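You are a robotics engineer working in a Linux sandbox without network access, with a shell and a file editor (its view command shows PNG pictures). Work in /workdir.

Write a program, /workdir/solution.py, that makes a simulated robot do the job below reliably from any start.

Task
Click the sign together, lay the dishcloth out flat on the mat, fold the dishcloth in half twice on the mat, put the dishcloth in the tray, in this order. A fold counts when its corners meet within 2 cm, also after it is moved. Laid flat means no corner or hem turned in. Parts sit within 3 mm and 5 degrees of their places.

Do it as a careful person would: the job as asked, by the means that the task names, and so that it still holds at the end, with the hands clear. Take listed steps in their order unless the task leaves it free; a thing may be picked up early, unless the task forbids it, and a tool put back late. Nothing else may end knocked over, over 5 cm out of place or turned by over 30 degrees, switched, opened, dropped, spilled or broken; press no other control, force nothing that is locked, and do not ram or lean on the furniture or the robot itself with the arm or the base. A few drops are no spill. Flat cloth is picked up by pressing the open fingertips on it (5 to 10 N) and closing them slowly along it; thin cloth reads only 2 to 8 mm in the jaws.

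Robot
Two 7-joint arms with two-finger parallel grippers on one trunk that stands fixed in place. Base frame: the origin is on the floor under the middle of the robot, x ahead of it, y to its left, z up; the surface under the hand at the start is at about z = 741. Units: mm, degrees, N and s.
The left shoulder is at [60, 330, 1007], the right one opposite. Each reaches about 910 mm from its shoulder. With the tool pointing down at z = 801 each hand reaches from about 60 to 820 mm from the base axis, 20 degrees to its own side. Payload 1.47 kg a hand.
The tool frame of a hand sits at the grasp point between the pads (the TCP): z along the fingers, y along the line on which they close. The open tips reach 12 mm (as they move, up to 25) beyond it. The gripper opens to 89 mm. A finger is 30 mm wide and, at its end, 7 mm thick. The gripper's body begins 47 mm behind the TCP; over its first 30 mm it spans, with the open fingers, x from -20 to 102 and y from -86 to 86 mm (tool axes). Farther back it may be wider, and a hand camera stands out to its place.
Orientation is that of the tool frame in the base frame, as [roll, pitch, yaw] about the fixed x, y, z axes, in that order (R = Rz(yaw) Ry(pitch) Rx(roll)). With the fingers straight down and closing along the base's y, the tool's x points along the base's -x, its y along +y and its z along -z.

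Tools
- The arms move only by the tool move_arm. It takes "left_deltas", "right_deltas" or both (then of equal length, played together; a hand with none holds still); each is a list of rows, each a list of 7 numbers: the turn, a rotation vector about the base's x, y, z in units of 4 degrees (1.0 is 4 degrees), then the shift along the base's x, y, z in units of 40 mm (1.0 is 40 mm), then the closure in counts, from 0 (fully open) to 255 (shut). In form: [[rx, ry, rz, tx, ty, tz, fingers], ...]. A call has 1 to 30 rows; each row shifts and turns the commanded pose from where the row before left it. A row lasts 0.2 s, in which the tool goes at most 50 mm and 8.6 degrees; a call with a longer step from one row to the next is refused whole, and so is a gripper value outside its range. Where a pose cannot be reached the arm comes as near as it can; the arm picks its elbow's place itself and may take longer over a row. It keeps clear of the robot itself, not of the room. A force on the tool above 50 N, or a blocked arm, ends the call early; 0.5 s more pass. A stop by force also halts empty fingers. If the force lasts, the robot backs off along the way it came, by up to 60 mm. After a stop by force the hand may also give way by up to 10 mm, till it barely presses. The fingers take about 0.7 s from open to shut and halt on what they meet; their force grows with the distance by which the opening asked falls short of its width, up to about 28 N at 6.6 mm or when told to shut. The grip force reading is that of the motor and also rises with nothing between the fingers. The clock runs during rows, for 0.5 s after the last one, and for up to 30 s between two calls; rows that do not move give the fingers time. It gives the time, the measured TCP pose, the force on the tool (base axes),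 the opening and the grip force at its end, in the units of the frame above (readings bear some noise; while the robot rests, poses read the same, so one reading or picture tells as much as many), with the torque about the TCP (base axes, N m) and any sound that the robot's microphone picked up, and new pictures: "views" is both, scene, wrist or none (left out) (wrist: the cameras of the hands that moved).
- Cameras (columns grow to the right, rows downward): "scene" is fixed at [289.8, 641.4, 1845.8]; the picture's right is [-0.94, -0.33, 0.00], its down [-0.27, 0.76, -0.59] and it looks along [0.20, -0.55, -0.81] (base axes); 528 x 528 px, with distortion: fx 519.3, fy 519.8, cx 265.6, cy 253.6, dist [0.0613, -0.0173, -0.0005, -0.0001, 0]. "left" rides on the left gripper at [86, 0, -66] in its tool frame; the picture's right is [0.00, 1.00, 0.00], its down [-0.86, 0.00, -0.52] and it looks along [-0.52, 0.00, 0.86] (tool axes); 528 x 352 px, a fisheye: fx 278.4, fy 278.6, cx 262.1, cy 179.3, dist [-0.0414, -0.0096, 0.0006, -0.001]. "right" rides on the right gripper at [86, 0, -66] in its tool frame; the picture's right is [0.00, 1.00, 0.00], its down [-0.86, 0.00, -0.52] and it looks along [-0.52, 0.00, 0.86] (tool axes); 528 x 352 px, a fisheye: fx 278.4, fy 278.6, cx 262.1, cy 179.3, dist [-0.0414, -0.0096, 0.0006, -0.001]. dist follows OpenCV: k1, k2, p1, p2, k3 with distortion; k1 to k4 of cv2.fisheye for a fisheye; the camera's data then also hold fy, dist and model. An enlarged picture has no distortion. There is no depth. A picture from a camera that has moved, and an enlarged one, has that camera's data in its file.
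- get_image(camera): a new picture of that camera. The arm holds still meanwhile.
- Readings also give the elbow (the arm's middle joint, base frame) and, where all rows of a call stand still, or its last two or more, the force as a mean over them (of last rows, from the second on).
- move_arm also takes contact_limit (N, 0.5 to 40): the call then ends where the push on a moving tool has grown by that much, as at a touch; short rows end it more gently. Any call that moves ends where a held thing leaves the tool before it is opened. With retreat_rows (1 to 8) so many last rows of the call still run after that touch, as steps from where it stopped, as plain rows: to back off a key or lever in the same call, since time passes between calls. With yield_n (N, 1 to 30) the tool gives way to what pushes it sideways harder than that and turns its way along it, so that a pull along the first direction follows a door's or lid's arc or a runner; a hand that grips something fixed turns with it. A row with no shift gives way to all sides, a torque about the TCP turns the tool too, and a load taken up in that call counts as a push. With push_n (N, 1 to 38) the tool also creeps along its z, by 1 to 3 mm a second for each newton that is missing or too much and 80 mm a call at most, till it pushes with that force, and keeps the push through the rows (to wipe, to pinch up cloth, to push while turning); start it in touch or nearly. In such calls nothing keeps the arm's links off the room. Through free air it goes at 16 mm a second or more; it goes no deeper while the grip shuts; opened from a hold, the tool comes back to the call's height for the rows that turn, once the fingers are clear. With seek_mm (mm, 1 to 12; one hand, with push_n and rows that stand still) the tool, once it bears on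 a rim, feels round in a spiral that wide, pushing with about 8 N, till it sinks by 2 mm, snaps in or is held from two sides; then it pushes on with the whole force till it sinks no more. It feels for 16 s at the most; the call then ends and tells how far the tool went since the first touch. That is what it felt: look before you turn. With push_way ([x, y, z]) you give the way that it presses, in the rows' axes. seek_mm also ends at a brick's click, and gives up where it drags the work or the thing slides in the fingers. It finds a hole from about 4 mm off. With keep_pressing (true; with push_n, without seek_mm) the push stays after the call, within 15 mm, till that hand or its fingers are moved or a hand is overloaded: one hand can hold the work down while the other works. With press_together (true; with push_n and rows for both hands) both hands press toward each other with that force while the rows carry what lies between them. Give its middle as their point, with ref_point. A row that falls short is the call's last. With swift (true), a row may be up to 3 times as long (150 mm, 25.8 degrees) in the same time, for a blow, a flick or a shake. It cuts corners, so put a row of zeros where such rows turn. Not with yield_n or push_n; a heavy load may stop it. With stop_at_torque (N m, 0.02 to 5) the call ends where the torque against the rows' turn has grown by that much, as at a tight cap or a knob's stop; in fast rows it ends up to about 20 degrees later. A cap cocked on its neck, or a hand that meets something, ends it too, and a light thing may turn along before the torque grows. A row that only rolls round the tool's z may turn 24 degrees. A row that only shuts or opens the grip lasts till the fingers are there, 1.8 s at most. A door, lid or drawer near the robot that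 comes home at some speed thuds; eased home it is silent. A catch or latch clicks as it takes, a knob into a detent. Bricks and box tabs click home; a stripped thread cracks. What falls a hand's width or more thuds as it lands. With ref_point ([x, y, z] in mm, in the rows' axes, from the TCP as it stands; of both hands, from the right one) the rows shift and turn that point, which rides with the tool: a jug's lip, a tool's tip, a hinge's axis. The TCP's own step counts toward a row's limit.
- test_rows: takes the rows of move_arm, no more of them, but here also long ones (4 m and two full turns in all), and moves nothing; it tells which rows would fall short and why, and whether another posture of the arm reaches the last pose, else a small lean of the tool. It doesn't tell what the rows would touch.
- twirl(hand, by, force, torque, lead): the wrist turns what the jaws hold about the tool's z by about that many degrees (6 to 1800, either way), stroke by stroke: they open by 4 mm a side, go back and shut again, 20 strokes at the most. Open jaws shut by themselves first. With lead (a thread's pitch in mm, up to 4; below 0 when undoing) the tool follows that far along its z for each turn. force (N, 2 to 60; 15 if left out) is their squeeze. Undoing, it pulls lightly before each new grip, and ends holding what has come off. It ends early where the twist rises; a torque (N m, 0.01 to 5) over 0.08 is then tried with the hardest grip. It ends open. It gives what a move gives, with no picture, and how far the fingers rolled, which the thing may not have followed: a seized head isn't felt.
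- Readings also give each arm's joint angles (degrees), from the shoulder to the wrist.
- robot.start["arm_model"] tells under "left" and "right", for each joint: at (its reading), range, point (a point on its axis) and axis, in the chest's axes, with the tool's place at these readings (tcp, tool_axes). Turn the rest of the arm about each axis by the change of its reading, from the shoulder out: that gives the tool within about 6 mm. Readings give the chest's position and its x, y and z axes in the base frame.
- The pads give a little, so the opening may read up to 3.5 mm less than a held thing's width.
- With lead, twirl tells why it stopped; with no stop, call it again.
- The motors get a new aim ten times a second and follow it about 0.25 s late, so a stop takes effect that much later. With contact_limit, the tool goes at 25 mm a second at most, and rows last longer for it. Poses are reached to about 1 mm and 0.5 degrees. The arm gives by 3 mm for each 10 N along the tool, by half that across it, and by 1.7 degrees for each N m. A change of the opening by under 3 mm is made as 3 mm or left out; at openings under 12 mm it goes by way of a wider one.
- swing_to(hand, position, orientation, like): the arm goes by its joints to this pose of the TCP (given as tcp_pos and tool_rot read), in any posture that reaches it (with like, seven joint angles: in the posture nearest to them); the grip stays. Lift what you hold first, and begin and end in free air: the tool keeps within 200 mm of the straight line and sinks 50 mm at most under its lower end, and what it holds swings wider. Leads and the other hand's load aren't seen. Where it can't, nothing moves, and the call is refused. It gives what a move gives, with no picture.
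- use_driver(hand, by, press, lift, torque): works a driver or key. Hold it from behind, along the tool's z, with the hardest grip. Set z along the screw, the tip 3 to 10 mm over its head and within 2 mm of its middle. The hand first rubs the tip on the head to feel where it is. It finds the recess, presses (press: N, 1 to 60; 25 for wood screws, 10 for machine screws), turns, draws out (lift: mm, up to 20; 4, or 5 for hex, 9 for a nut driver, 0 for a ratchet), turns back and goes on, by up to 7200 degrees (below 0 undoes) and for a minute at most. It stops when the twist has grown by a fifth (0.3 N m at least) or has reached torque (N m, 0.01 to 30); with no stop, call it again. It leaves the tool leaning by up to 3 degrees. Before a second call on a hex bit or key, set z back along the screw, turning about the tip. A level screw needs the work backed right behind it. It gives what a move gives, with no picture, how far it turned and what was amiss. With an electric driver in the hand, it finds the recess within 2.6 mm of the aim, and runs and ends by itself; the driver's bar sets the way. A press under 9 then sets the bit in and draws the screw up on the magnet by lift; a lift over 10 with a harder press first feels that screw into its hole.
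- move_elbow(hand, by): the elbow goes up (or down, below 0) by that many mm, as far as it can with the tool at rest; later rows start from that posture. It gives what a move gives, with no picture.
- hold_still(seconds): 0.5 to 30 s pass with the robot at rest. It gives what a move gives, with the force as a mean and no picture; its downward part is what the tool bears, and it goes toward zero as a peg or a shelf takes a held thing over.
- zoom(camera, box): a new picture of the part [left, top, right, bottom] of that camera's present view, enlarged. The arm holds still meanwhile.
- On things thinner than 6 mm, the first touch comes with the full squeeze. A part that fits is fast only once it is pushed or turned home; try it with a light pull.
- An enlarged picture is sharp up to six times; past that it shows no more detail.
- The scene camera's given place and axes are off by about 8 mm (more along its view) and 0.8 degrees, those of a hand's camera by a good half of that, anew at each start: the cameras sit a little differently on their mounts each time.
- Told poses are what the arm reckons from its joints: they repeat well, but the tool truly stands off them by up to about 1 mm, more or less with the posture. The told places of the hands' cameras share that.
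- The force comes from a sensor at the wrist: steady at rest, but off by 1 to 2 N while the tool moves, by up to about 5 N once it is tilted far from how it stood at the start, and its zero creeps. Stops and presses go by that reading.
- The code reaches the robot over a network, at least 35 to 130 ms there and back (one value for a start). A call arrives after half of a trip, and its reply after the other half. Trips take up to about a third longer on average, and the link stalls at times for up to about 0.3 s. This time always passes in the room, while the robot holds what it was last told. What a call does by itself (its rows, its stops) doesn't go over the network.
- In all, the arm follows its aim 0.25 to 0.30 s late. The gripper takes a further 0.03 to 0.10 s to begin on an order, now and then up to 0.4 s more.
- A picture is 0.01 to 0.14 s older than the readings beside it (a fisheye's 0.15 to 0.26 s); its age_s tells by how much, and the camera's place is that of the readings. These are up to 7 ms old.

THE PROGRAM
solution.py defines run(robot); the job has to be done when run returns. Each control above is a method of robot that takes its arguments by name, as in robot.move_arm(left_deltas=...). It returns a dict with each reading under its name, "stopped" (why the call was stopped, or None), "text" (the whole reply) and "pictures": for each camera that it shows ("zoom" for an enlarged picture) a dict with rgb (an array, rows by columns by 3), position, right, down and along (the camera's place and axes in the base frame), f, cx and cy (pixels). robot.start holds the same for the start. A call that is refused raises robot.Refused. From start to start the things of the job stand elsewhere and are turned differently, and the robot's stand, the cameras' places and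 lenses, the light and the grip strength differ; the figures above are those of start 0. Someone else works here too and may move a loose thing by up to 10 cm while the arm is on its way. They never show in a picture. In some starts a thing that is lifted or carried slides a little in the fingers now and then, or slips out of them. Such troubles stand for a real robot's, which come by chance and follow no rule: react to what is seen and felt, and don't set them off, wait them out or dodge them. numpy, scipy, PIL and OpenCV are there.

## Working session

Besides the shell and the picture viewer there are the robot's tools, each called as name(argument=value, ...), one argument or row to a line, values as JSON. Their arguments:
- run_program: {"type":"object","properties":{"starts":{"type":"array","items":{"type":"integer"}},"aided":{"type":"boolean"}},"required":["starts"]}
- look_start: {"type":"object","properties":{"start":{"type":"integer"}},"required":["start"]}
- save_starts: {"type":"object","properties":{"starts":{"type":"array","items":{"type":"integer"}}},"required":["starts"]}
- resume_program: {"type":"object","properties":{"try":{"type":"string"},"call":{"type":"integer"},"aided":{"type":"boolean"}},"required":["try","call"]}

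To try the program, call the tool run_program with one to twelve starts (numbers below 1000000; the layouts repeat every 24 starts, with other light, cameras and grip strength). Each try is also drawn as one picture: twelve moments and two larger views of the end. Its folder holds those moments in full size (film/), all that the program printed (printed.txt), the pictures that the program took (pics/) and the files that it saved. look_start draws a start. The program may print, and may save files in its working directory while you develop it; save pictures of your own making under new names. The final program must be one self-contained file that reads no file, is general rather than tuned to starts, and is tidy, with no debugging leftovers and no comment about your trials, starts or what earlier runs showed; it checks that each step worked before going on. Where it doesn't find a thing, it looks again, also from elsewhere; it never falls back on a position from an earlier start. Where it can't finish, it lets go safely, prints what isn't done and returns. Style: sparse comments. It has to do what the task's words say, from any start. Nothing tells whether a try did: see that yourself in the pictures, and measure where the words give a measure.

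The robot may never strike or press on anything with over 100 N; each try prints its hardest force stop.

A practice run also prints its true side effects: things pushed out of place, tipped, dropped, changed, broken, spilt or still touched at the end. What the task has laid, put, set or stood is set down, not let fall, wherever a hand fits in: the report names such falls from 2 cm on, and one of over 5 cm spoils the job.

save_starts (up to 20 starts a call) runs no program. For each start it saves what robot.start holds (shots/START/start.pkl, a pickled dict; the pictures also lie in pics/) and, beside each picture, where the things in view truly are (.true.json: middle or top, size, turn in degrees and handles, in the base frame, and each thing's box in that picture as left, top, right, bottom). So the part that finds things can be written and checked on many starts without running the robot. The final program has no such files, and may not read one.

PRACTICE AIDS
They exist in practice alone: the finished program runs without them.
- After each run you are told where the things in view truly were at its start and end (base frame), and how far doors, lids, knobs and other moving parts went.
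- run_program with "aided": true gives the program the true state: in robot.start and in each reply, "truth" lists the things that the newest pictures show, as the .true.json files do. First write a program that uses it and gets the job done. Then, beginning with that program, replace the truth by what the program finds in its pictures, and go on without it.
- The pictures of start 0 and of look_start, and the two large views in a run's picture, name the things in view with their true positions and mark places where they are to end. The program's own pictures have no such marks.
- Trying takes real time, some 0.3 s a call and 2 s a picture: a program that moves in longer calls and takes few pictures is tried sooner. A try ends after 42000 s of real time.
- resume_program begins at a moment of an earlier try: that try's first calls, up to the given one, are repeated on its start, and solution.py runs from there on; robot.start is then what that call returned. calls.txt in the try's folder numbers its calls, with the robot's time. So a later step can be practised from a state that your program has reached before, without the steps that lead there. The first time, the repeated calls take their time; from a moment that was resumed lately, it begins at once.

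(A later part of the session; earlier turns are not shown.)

View /workdir/tmp/a.png

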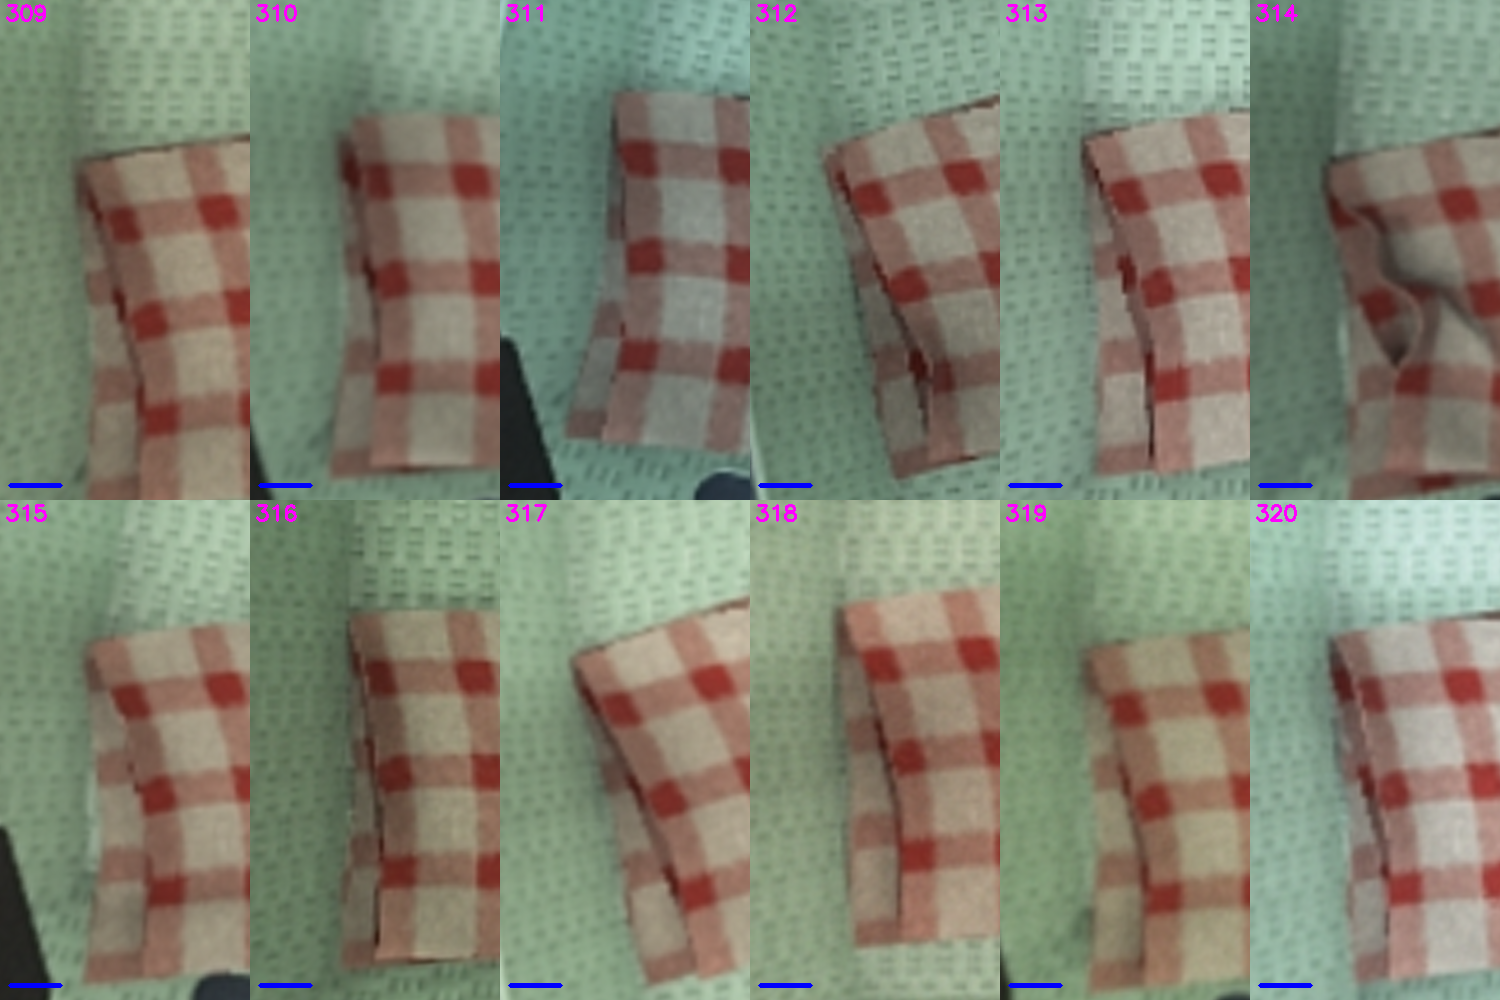

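View /workdir/tmp/b.png

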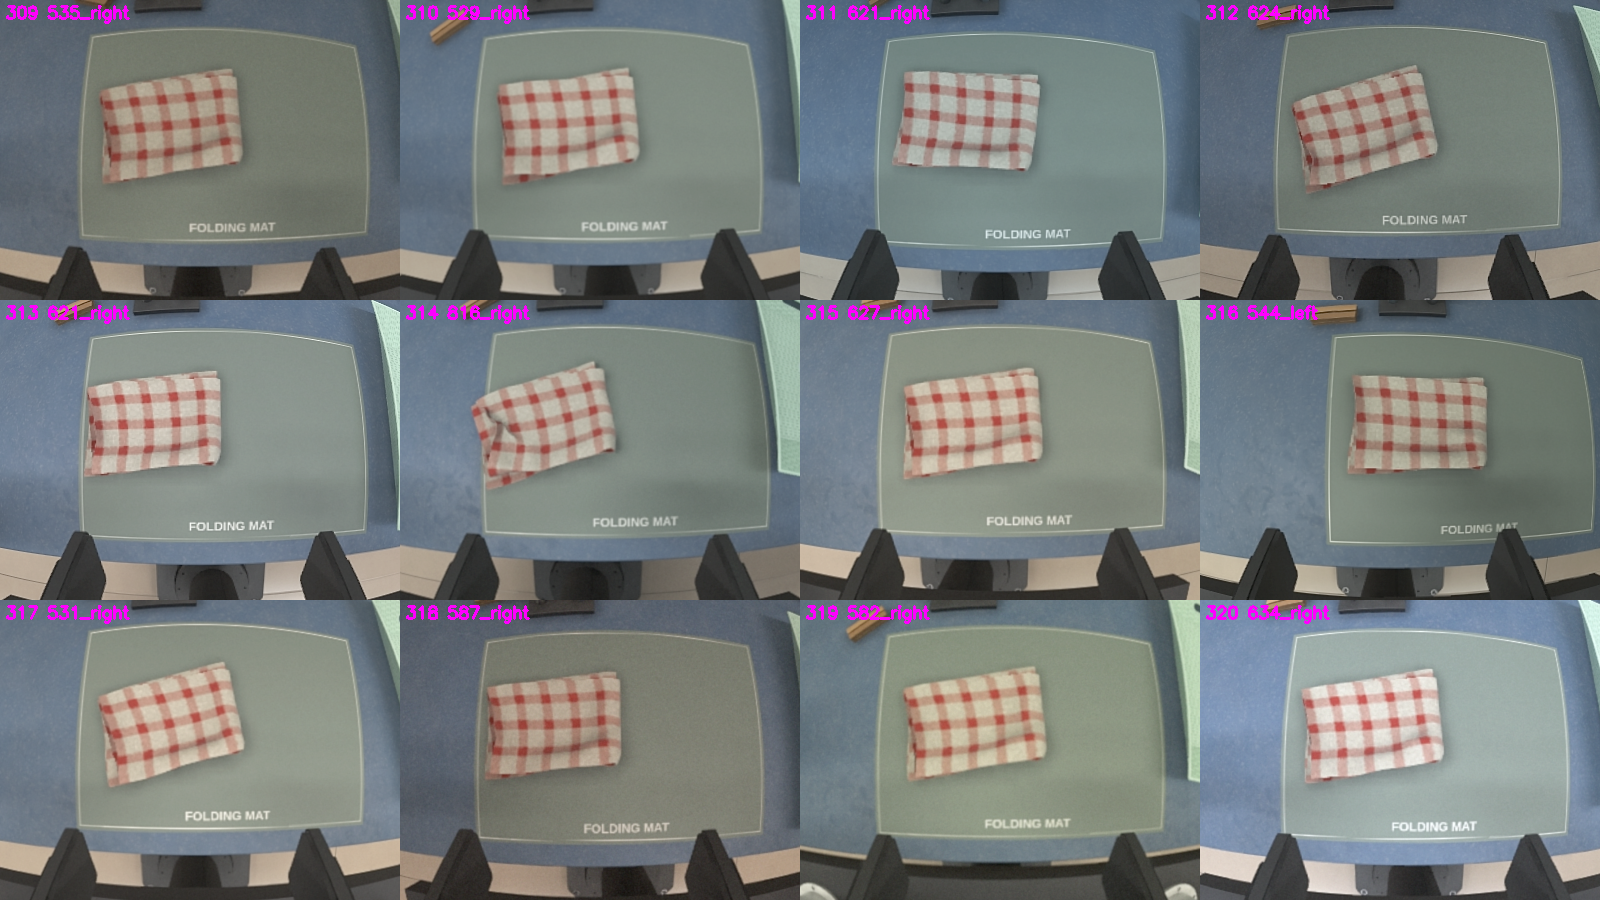

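View /workdir/tmp/c.png

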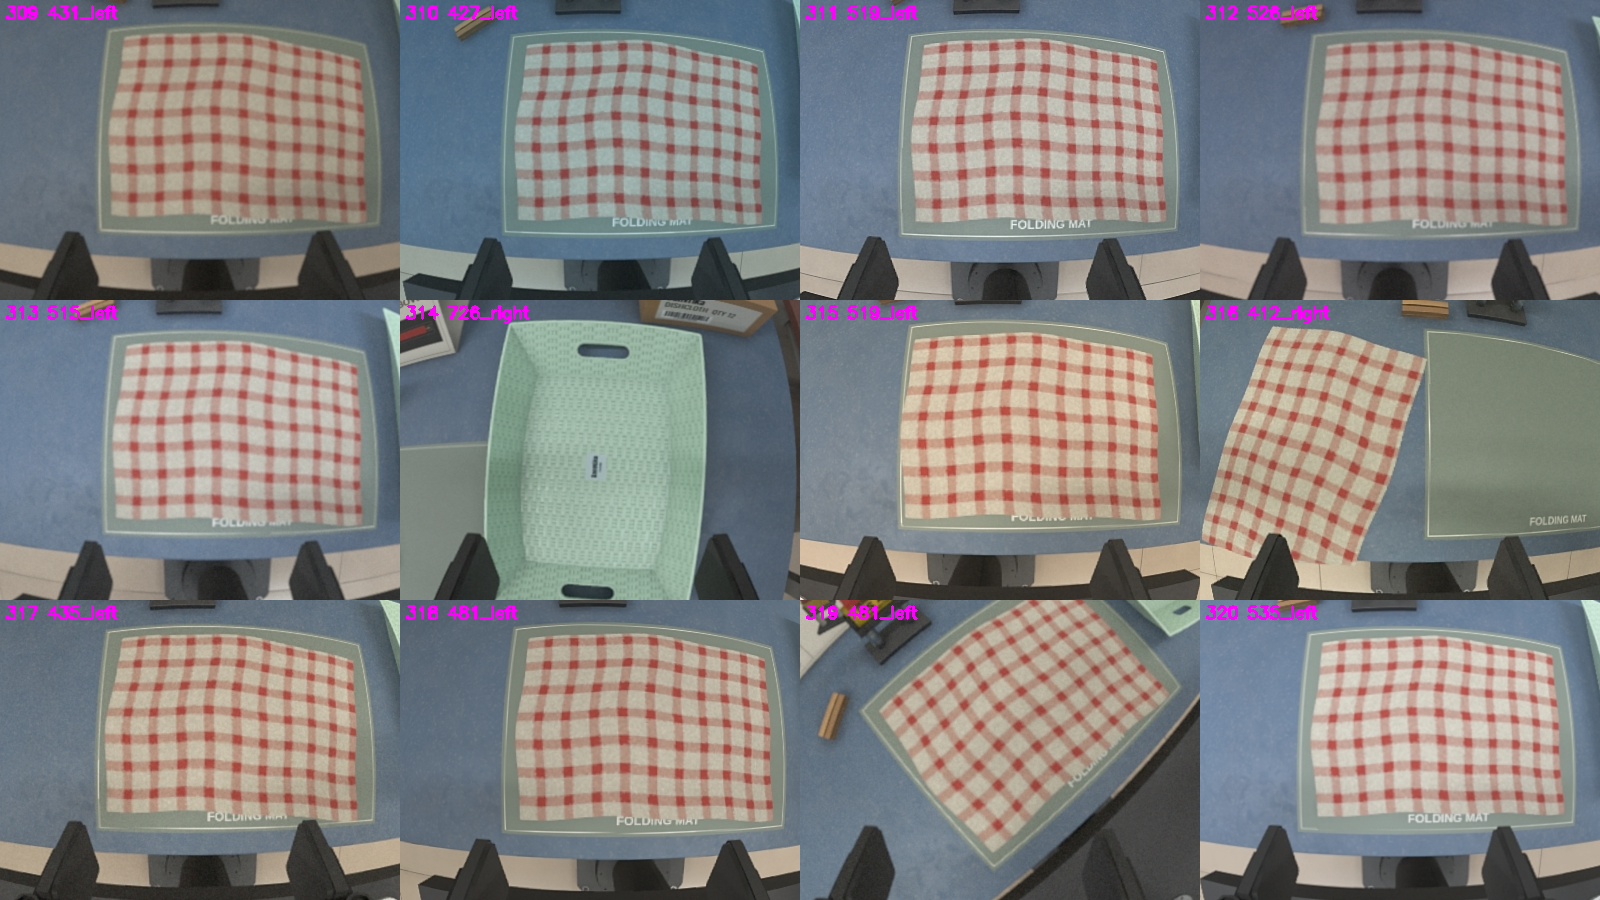

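View /workdir/runs/222_start314/film.png

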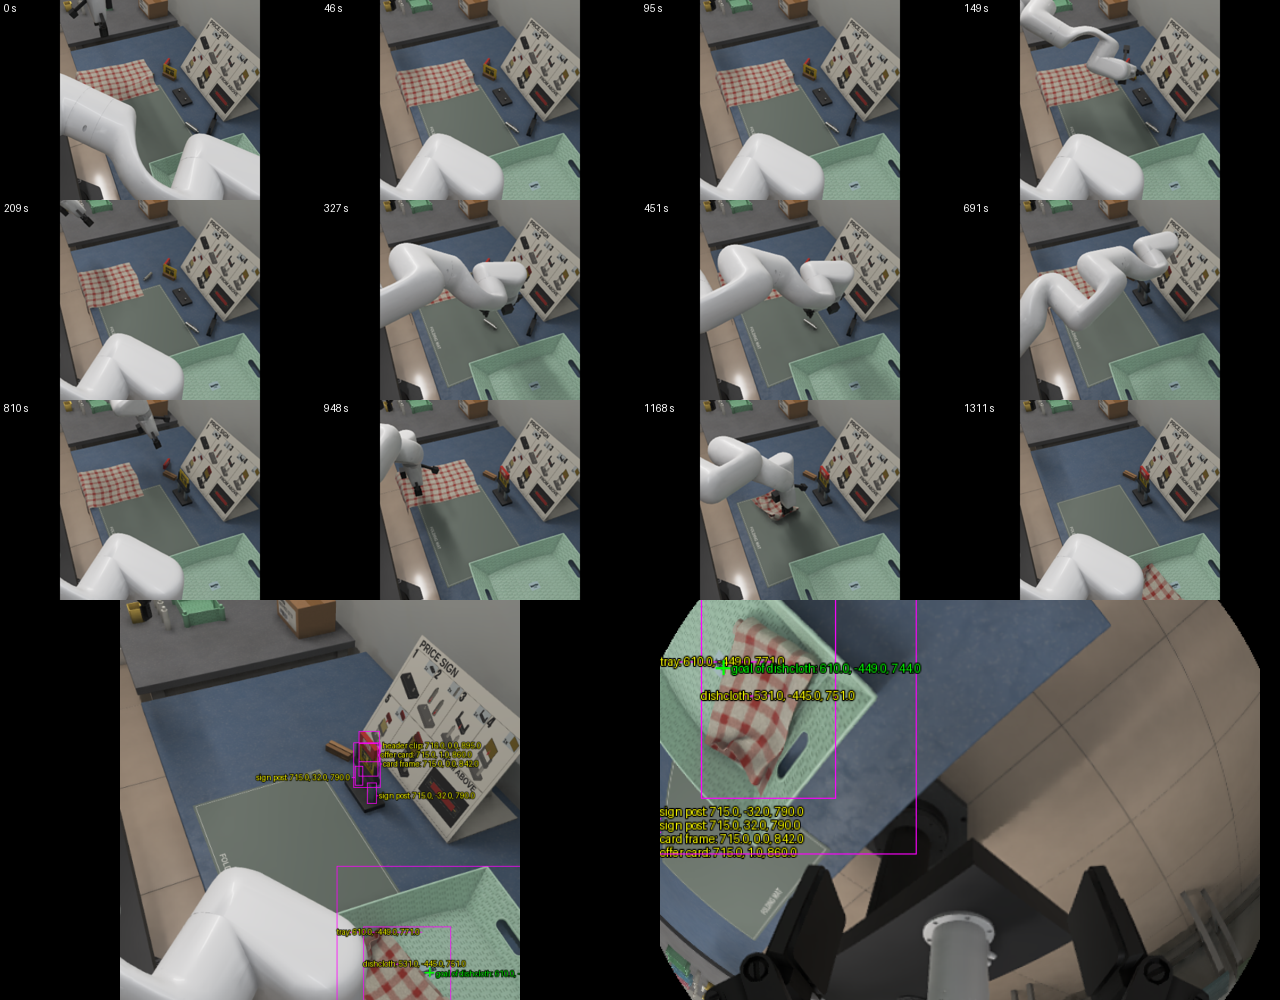

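```bash
cd /workdir; wc -l src/*.py; cat src/i_fold.py src/j_main.py
```

```text
   433 src/a_core.py
    93 src/b_view.py
   126 src/c_fit.py
   262 src/d_parts.py
   154 src/dbg.py
   486 src/e_chart.py
   160 src/f_plan.py
   484 src/g_sign.py
   300 src/h_cloth.py
   237 src/i_fold.py
    93 src/j_main.py
  2828 total


# ---------------------------------------------------------------- folding

END_BITE = 44


def ease(n):
    return (1 - cos(180 * ramp(n))) / 2


def strip_place(rig):
    """Place and direction for the first fold: in easy reach, pointing at the tray, and so far from it that a hand gets at its end."""
    first = rig.mat[0] + X * np.clip(530 - rig.mat[0][0], -30, 30)
    yaw = np.clip(bearing(first - X * 22 - tray_goal(rig.tray, first)), 78, 102)
    places = first + np.outer(range(-10, 91, 5), Y)
    shapes = rig.right.shape(places - heading(yaw) * 188 + Z * tip(52), np.tile(tool(yaw - 90), (len(places), 1, 1)), 52)
    return places[np.minimum(rig.clearance(shapes, floor=False), 12).argmax()], yaw


def tray_goal(tray, p):
    """The point on the tray's long axis, near its middle, that is best reached from p."""
    return tray.centre + tray.R[:, 0] * np.clip((p - tray.centre) @ tray.R[:, 0], -65, 65)


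def fold_track(p, R, middle, goal, way, twist, hang=151):
    """Lifts the cloth till it hangs and lays it down, dragging the hem at first so that it trails."""
    lay = polyline([(-hang - 30, hang), (-hang - 15, hang - 20), (60 - hang, hang - 50), (-3, 11), (-2, 10)], 16)
    top = goal - way * (hang + 30)
    centres = ([(middle + Z * hang * t, 0) for t in (0, *ramp(12))]
               + [(middle + (top - middle) * t + Z * hang, t) for t in (*ease(14), 1, 1, 1)]
               + [(goal + way * d + Z * z, 1) for d, z in (*lay, (0, 7))])
    return [(centre + turn(Z, twist * t) @ (p - middle), turn(Z, twist * t) @ R) for centre, t in centres]


def bear_on(hands, push):
    """Presses the open fingertips down and rolls each tool till both its fingers bear alike."""
    idle = [(hand.force, hand.torque) for hand in hands]
    tools = [hand.aim_R for hand in hands]
    for rows in (8, 5, 5, 5, 5):
        together(hands, [[(None, R, None)] * rows for R in tools], push_n=push, push_way=DOWN)
        axes, levers = [np.cross(R[:, 1], Z) for R in tools], []
        for hand, (force, torque), axis in zip(hands, idle, axes):
            load = hand.force - force
            levers.append((1000 * (hand.torque - torque) @ axis - tip(hand.opening) * load @ hand.R[:, 1]) / max(load[2], 3))
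        dbg2('level', np.round(levers))  #dbg
        if np.abs(levers).max() < 4:
            break
        tools = [turn(axis, np.clip(lever, -35, 35) * push / 260) @ R for axis, lever, R in zip(axes, levers, tools)]


def pinch(hands, opening):
    together(hands, [[(None, None, None)] * 3] * len(hands))
    bear_on(hands, 8)
    closing = [(None, None, opening * (1 - t)) for t in ramp(10)] + [(None, None, 0)] * 2
    together(hands, [closing] * len(hands), push_n=8, push_way=DOWN)
    dbg2('pinch', [float(hand.width) for hand in hands])  #dbg
    if min(hand.width for hand in hands) < 1.2:
        together(hands, [[(hand.aim_p + Z * 6, None, w) for w in (20, 40, 50, 50)] for hand in hands])
        rise(hands)
        raise Failed("the cloth was not pinched")


def fold_lengthwise(rig, cloth, place, yaw):
    """Pinches both ends of the middle line, lifts the cloth till it hangs double and lays it down toward the robot."""
    ends = (cloth.corners[1] + cloth.corners[2]) / 2, (cloth.corners[0] + cloth.corners[3]) / 2
    middle, along = (ends[0] + ends[1]) / 2, unit(ends[0] - ends[1])
    way, choices = heading(yaw + 90), []
    for hand, end in zip(rig.hands, ends):
        p = end - along * hand.sign * 22 + Z * tip(50)
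        tracks = [fold_track(p, tool(bearing(along) + spin), middle, place + way * 70, way, yaw - bearing(along)) for spin in (0, 180)]
        choices.append(stances(hand, tracks, 50, marks=12))
    pair = best_pair(*choices)
    hands = approach(pair, 50)
    pinch(hands, 50)
    together(hands, [[(p, R, None) for p, R in stance.track[1:]] for stance in pair])
    dbg2('held', [float(h.width) for h in hands])  #dbg
    together(hands, [[(hand.aim_p + way * w / 2, None, w) for w in (10, 20, 30, 40, 50, 50)] for hand in hands])
    rise(hands)


def scoop(stance, outward, bite, thickness):
    """Takes all layers at an edge: one finger holds them down while the other, bearing on the mat, sweeps them up."""
    hand, opening, R, axis = stance.hand, bite + 8, stance.track[0][1], np.cross(outward, Z)
    roll, push = np.degrees(thickness / (opening + 7)), 11
    approach([stance], opening)
    hand.play(hand.line(R=turn(axis, -roll) @ R) + [(None, None, None)] * 3)
    force, torque = hand.force, hand.torque
    for _ in range(5):
        together([hand], [[(None, turn(axis, -roll) @ R, None)] * 6], push_n=push)
        load = hand.force - force
        miss = 0.08 * (opening + 7) - (1000 * (hand.torque - torque) @ axis - tip(opening) * load @ outward) / max(load[2], 3)
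        dbg2('miss %.1f roll %.2f' % (miss, roll), hand.p, load)  #dbg
        if abs(miss) < 4:
            break
        roll += np.clip(miss, -20, 20) * push / 220
    start = hand.aim_p
    sweep = [(start - outward * opening / 2 * t, turn(axis, -roll - 2.2 * t) @ R, opening * (1 - t)) for t in ramp(10)]
    together([hand], [sweep + [(None, None, 0)] * 6], push_n=push)
    low = hand.aim_p
    w = float(hand.width)  #dbg
    together([hand], [hand.line(low + Z * 30 - outward * 3, R, step=8) + [(None, None, None)] * 2])
    dbg('scoop', w, float(hand.width))  #dbg
    if not 2.65 < hand.width < 20:
        together([hand], [hand.line(low + Z * 10, step=8) + [(low + Z * 10 + outward * w / 2, None, w) for w in range(14, 85, 14)]])
        rise([hand])
        raise Failed("not all layers of the cloth were taken")


def flip_track(p, R, along, goal, pull):
    """Draws the scooped end back and carries it over; there one finger stays put while the end unrolls, then brushes over it."""
    lifted = p + along * (END_BITE / 2 + 7) + Z * 30
    begin = lifted - along * (pull + min(21, 3 * pull))
    end = goal - along * (END_BITE + CFG['d1']) + Z * (16 + tip(0))
    drag = [lifted + (begin - lifted) * t for t in ease(8)]
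    arc = [begin + (end - begin) * s + Z * 120 * sin(180 * t) for s, t in zip(ease(28), ramp(28))]
    release = [end + along * w / 2 for w in (12, 20, 30, 40, 50, 60, 70, 70)]
    brush = [end + along * (35 + d) - Z * z for d, z in polyline([(0, 0), (10, 9), (42, 9), (54, 0)], 9)]
    return [(q, R) for q in (p, *drag, *arc, *release, *brush)]


def far_end(hand, place):
    """The strip's left end, which the camera of the lifting hand sees near the given place."""
    stub = Cloth(bare_chart(hand.rig, [hand.eye.wide()], place[1] - 110), (110, 141))
    dbg('far', hand.side, round(float(stub.match), 2), stub.yaw, fmt(stub.end(1) - place))  #dbg
    return stub.end(1) if stub.match > 0.6 and norm(stub.end(1) - place) < 30 else place


def fold_across(rig, strip):
    """Scoops up the right end, draws the strip onto the mat and turns that end over onto the other; returns where the cloth then lies."""
    along, across, end = strip.R[:, 0], strip.R[:, 1], strip.end(1)
    p = strip.end(-1) + along * (END_BITE / 2 - 4) + Z * (tip(END_BITE + 8) + 2)
    for pull in np.clip((end - rig.mat[0]) @ along - 193, 0, 70) * np.array([1, 0.85, 0.7, 0.4, 0]):
        tracks = [flip_track(p, tool(bearing(along) + spin), along, end - along * pull, pull) for spin in (90, -90)]
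        choices = [stance for hand in rig.hands for stance in stances(hand, tracks, END_BITE + 8, marks=16)]
        if choices:
            break
    stance = easiest(choices)
    hand, end = stance.hand, end - along * pull
    scoop(stance, -along, END_BITE, 2.2)
    overrun = np.interp(hand.width, (4.3, 5, 6.2, 8, 9), (9, 4, 0, 0, 8))  # a thin pleat or a bunched end unrolls farther
    together([hand], [[(p, R, None) for p, R in stance.track[1:23]]])
    QUIETLY(laid, rig, 'top %.0f' % pull, np.cross(Z, along), along)  #dbg
    shift = along * ((far_end(hand, end) - end) @ along - overrun) + across * (0.14 * pull - 5)
    openings = [None] * 14 + [12, 20, 30, 40, 50, 60] + [70] * 20
    rows = [(p + shift * min(1, i / 8), R, w) for i, ((p, R), w) in enumerate(zip(stance.track[23:], openings))]
    for phase in (rows[:14], rows[14:22], rows[22:]):
        together([hand], [phase])
        QUIETLY(laid, rig, {id(rows[0]): 'down', id(rows[14]): 'open'}.get(id(phase[0]), 'brushed'), np.cross(Z, along), along)  #dbg
    rise([hand])
    return end + shift - along * 100


def spine(quarter):
    """The middle of the second crease, in the cloth's frame."""
    return np.array([quarter.edge(0, -1, -3, 25), -3])


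def pat(rig, quarter, local, push):
    """Presses the shut fingertips on a place of the folded cloth, which flattens its bends there."""
    p = quarter.point(local) + Z * (tip(0) + 22)
    tracks = [[(p - Z * down, tool(quarter.yaw + spin)) for down in (0, 18)] for spin in (90, -90)]
    hands = approach([easiest([stance for hand in rig.hands for stance in stances(hand, tracks, 0, marks=2)])], 0)
    together(hands, [hands[0].line(p - Z * 12, step=3)])
    together(hands, [[(None, None, None)] * 12], push_n=push, push_way=DOWN)
    rise(hands)


def tighten(rig, quarter):
    """Strokes the top layer lightly toward the open end, which takes up the slack that a poor grip leaves at the spine."""
    opening = 70
    way = [quarter.point((20 + 30 * t, -12)) + Z * (tip(opening) + 4.5 + 6 * t) for t in (0, *ramp(10))]
    tracks = [[(p + Z * 4, tool(quarter.yaw + spin)) for p in way] for spin in (0, 180)]
    hands = approach([easiest([stance for hand in rig.hands for stance in stances(hand, tracks, opening, marks=2)])], opening)
    together(hands, [hands[0].line(way[0], step=3) + [(p, None, None) for p in (way[0], *way)]])
    rise(hands)


def smooth(rig, quarter):
    """Flattens the corners, which the grip has left bent, and the spine, where the next grip goes."""
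    pat(rig, quarter, quarter.corner((1, -1)) + (-14, 14), 6)
    pat(rig, quarter, spine(quarter) + (7, 0), 8)


# ---------------------------------------------------------------- putting the cloth away

def see_tray(rig):
    """Places the tray afresh and returns a chart of it."""
    rig.left.park()
    tray = rig.tray
    views = [view for d in (-70, 70) for view in look_down(rig.right, at(tray.centre, TABLE) + tray.R[:, 0] * d)]
    views = views or look_down(rig.right, at(tray.centre, TABLE) + (-60, 90, 0))
    if not views:
        raise Failed("no camera can be brought over the tray")
    find_tray(rig, Chart(views))
    return Chart(views, rig.tray.centre - (210, 130, 0), rig.tray.centre + (210, 130, 0))


def ways_over(tray, p, outward):
    """Tracks that draw the cloth by its spine over the tray's rim and lay it on the floor behind.

    On the way the fingers point ahead, which leaves the top layer slack, so that the rim does not shift it,
    and they are turned a little, which keeps that layer from swinging out over the open side.
    """
    across = tray.R[:, 1]
    goal = tray_goal(tray, p)
    ahead, length = unit(at(goal - p, 0)), norm(at(goal - p, 0))
    rim = length - 137 / abs(ahead @ across)
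    way = polyline([(0, 30), (max(5, rim - 130), 35), (max(10, rim - 50), 105), (rim + 130, 105), (length + 75, 40), (length + 72, 24)], 12)
    for spin, lean in itertools.product((90, -90), (36, 28, 20, 12)):
        R, axis, twist = tool(bearing(outward) + spin), np.cross(Z, ahead), wrap(bearing(ahead) - bearing(outward)) + 8
        track = []
        leans = np.r_[-22 * np.minimum(1, np.arange(1, len(way) - 1) / 7), (lean + 22) * ramp(14) - 22]
        for i, ((s, z), leaning) in enumerate(zip([*way, *way[-1:].repeat(12, 0)], leans)):
            now = turn(axis, leaning) @ turn(Z, twist * min(1, (i + 1) / 10)) @ R
            track.append((at(p, MAT) + ahead * s + Z * z - now[:, 2] * tip(0), now))
        parted = track[-1][0] + turn(axis, lean) @ -ahead * 14
        leaving = [(parted + ahead * 35 * t + Z * 60 * t * t, now) for t in ramp(8)]
        yield [(p, R), *track, *leaving], (45 - lean) / 3


def put_away(rig, quarter, bite):
    """Scoops up the spine, which lies toward the tray, and draws the cloth in."""
    hand, outward = rig.right, -quarter.R[:, 0]
    p = quarter.point(spine(quarter)) - outward * (bite / 2 - 4) + Z * (tip(bite + 8) + 2)
    tracks, drawbacks = zip(*ways_over(rig.tray, p - outward * (bite / 2 + 7) + Z * 30, outward))
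    stance = easiest(stances(hand, [[(p, track[0][1]), *track] for track in tracks], 34, np.array(drawbacks), 24))
    dbg2('way', stance.cost.round(1), stance.track[-1][1][:, 2], 'heading %.0f' % bearing(stance.track[-9][0] - p))  #dbg
    scoop(stance, outward, bite, 3.4)
    rows = [(p, R, None) for p, R in stance.track[2:]]
    laid(rig, 's', np.cross(outward, Z), -outward)  #dbg
    together([hand], [rows[:-8]])
    QUIETLY(laid, rig, 'c', np.cross(outward, Z), -outward)  #dbg
    up = hand.aim_R[:, 1] * np.sign(hand.aim_R[2, 1])
    together([hand], [[(hand.aim_p + up * (w - 6) / 2, None, w) for w in (14, 22, 34, 34)] + rows[-8:]])
    rise([hand])
    hand.move(at(rig.tray.centre, 960), tool(bearing(hand.aim_R[:, 0])))


# ---------------------------------------------------------------- the job

def persist(rig, step, *arguments):
    """Runs a step, which begins by looking, until it has worked."""
    for attempt in range(3):
        try:
            return step(rig, attempt, *arguments)
        except Failed as why:
            print(f"Trying again: {why}.")
            back_off(rig)
    raise Hopeless("it failed three times")


def first_fold(rig, attempt):
    cloth = lay_out(rig, rig.mat[0] + Y * (0 if attempt else 350))
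    rig.left_to_do.pop("laying the cloth out", None)
    with contextlib.suppress(Failed):
        see_tray(rig)
    place, yaw = strip_place(rig)
    dbg('place', fmt(place - rig.mat[0]), round(yaw)); ORDER[:] = [ORDER[i] for i in (1, 2, 3, 0)]  #dbg
    fold_lengthwise(rig, cloth, place, yaw)
    return place


def second_fold(rig, attempt, place):
    strip = see_cloth(rig, place, HALF)
    report(rig, strip, 'strip')  #dbg
    if not strip.is_neat(0.88 - 0.03 * attempt):
        raise Failed("the first fold is not neat")
    return fold_across(rig, strip)


def into_tray(rig, attempt, place):
    see_tray(rig)
    if attempt:
        tighten(rig, see_cloth(rig, place, QUARTER))
    quarter = see_cloth(rig, place, QUARTER)
    report(rig, quarter, 'quarter'); rig.right.eye.zoom(quarter.p, 260)  #dbg
    if not quarter.is_neat(0.88 - 0.03 * attempt):
        raise Failed("the second fold is not neat")
    smooth(rig, quarter)
    quarter = see_cloth(rig, place, QUARTER)
    report(rig, quarter, 'quarter')  #dbg
    rig.left_to_do.pop("folding the cloth", None)
    put_away(rig, quarter, 25 + 3 * attempt)


def check_tray(rig, attempt):
    laid = Cloth(see_tray(rig), QUARTER)
    report(rig, laid, 'tray'); rig.right.eye.zoom(laid.p, 300)  #dbg
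    if laid.match < 0.7:
        raise Hopeless("the cloth does not lie folded in the tray")


def withdraw(rig):
    """Sets down whatever is still held and takes the hands away."""
    for hand in rig.hands:
        with contextlib.suppress(Failed):
            if hand.held:
                put_aside(hand)
    for hand in rig.hands * 2:
        with contextlib.suppress(Failed):
            back_off(rig)
            hand.park()


def do_sign(rig):
    build_sign(rig)
    rig.left_to_do.pop("clicking the sign together")


def do_cloth(rig):
    place = persist(rig, first_fold)
    place = persist(rig, second_fold, place)
    persist(rig, into_tray, place)
    persist(rig, check_tray)
    rig.left_to_do.pop("putting the cloth in the tray")


def run(robot):
    rig = Rig(robot)
    rig.left_to_do = dict.fromkeys(("clicking the sign together", "laying the cloth out", "folding the cloth", "putting the cloth in the tray"))
    try:
        survey(rig)
        do_sign(rig)
        keep(rig); sign_report(rig)  #dbg
        do_cloth(rig)
    except Exception as why:
        print(f"Stopped: {why}.")
    withdraw(rig)
    print(f"Not done: {'; '.join(rig.left_to_do)}." if rig.left_to_do else "Done.")
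```

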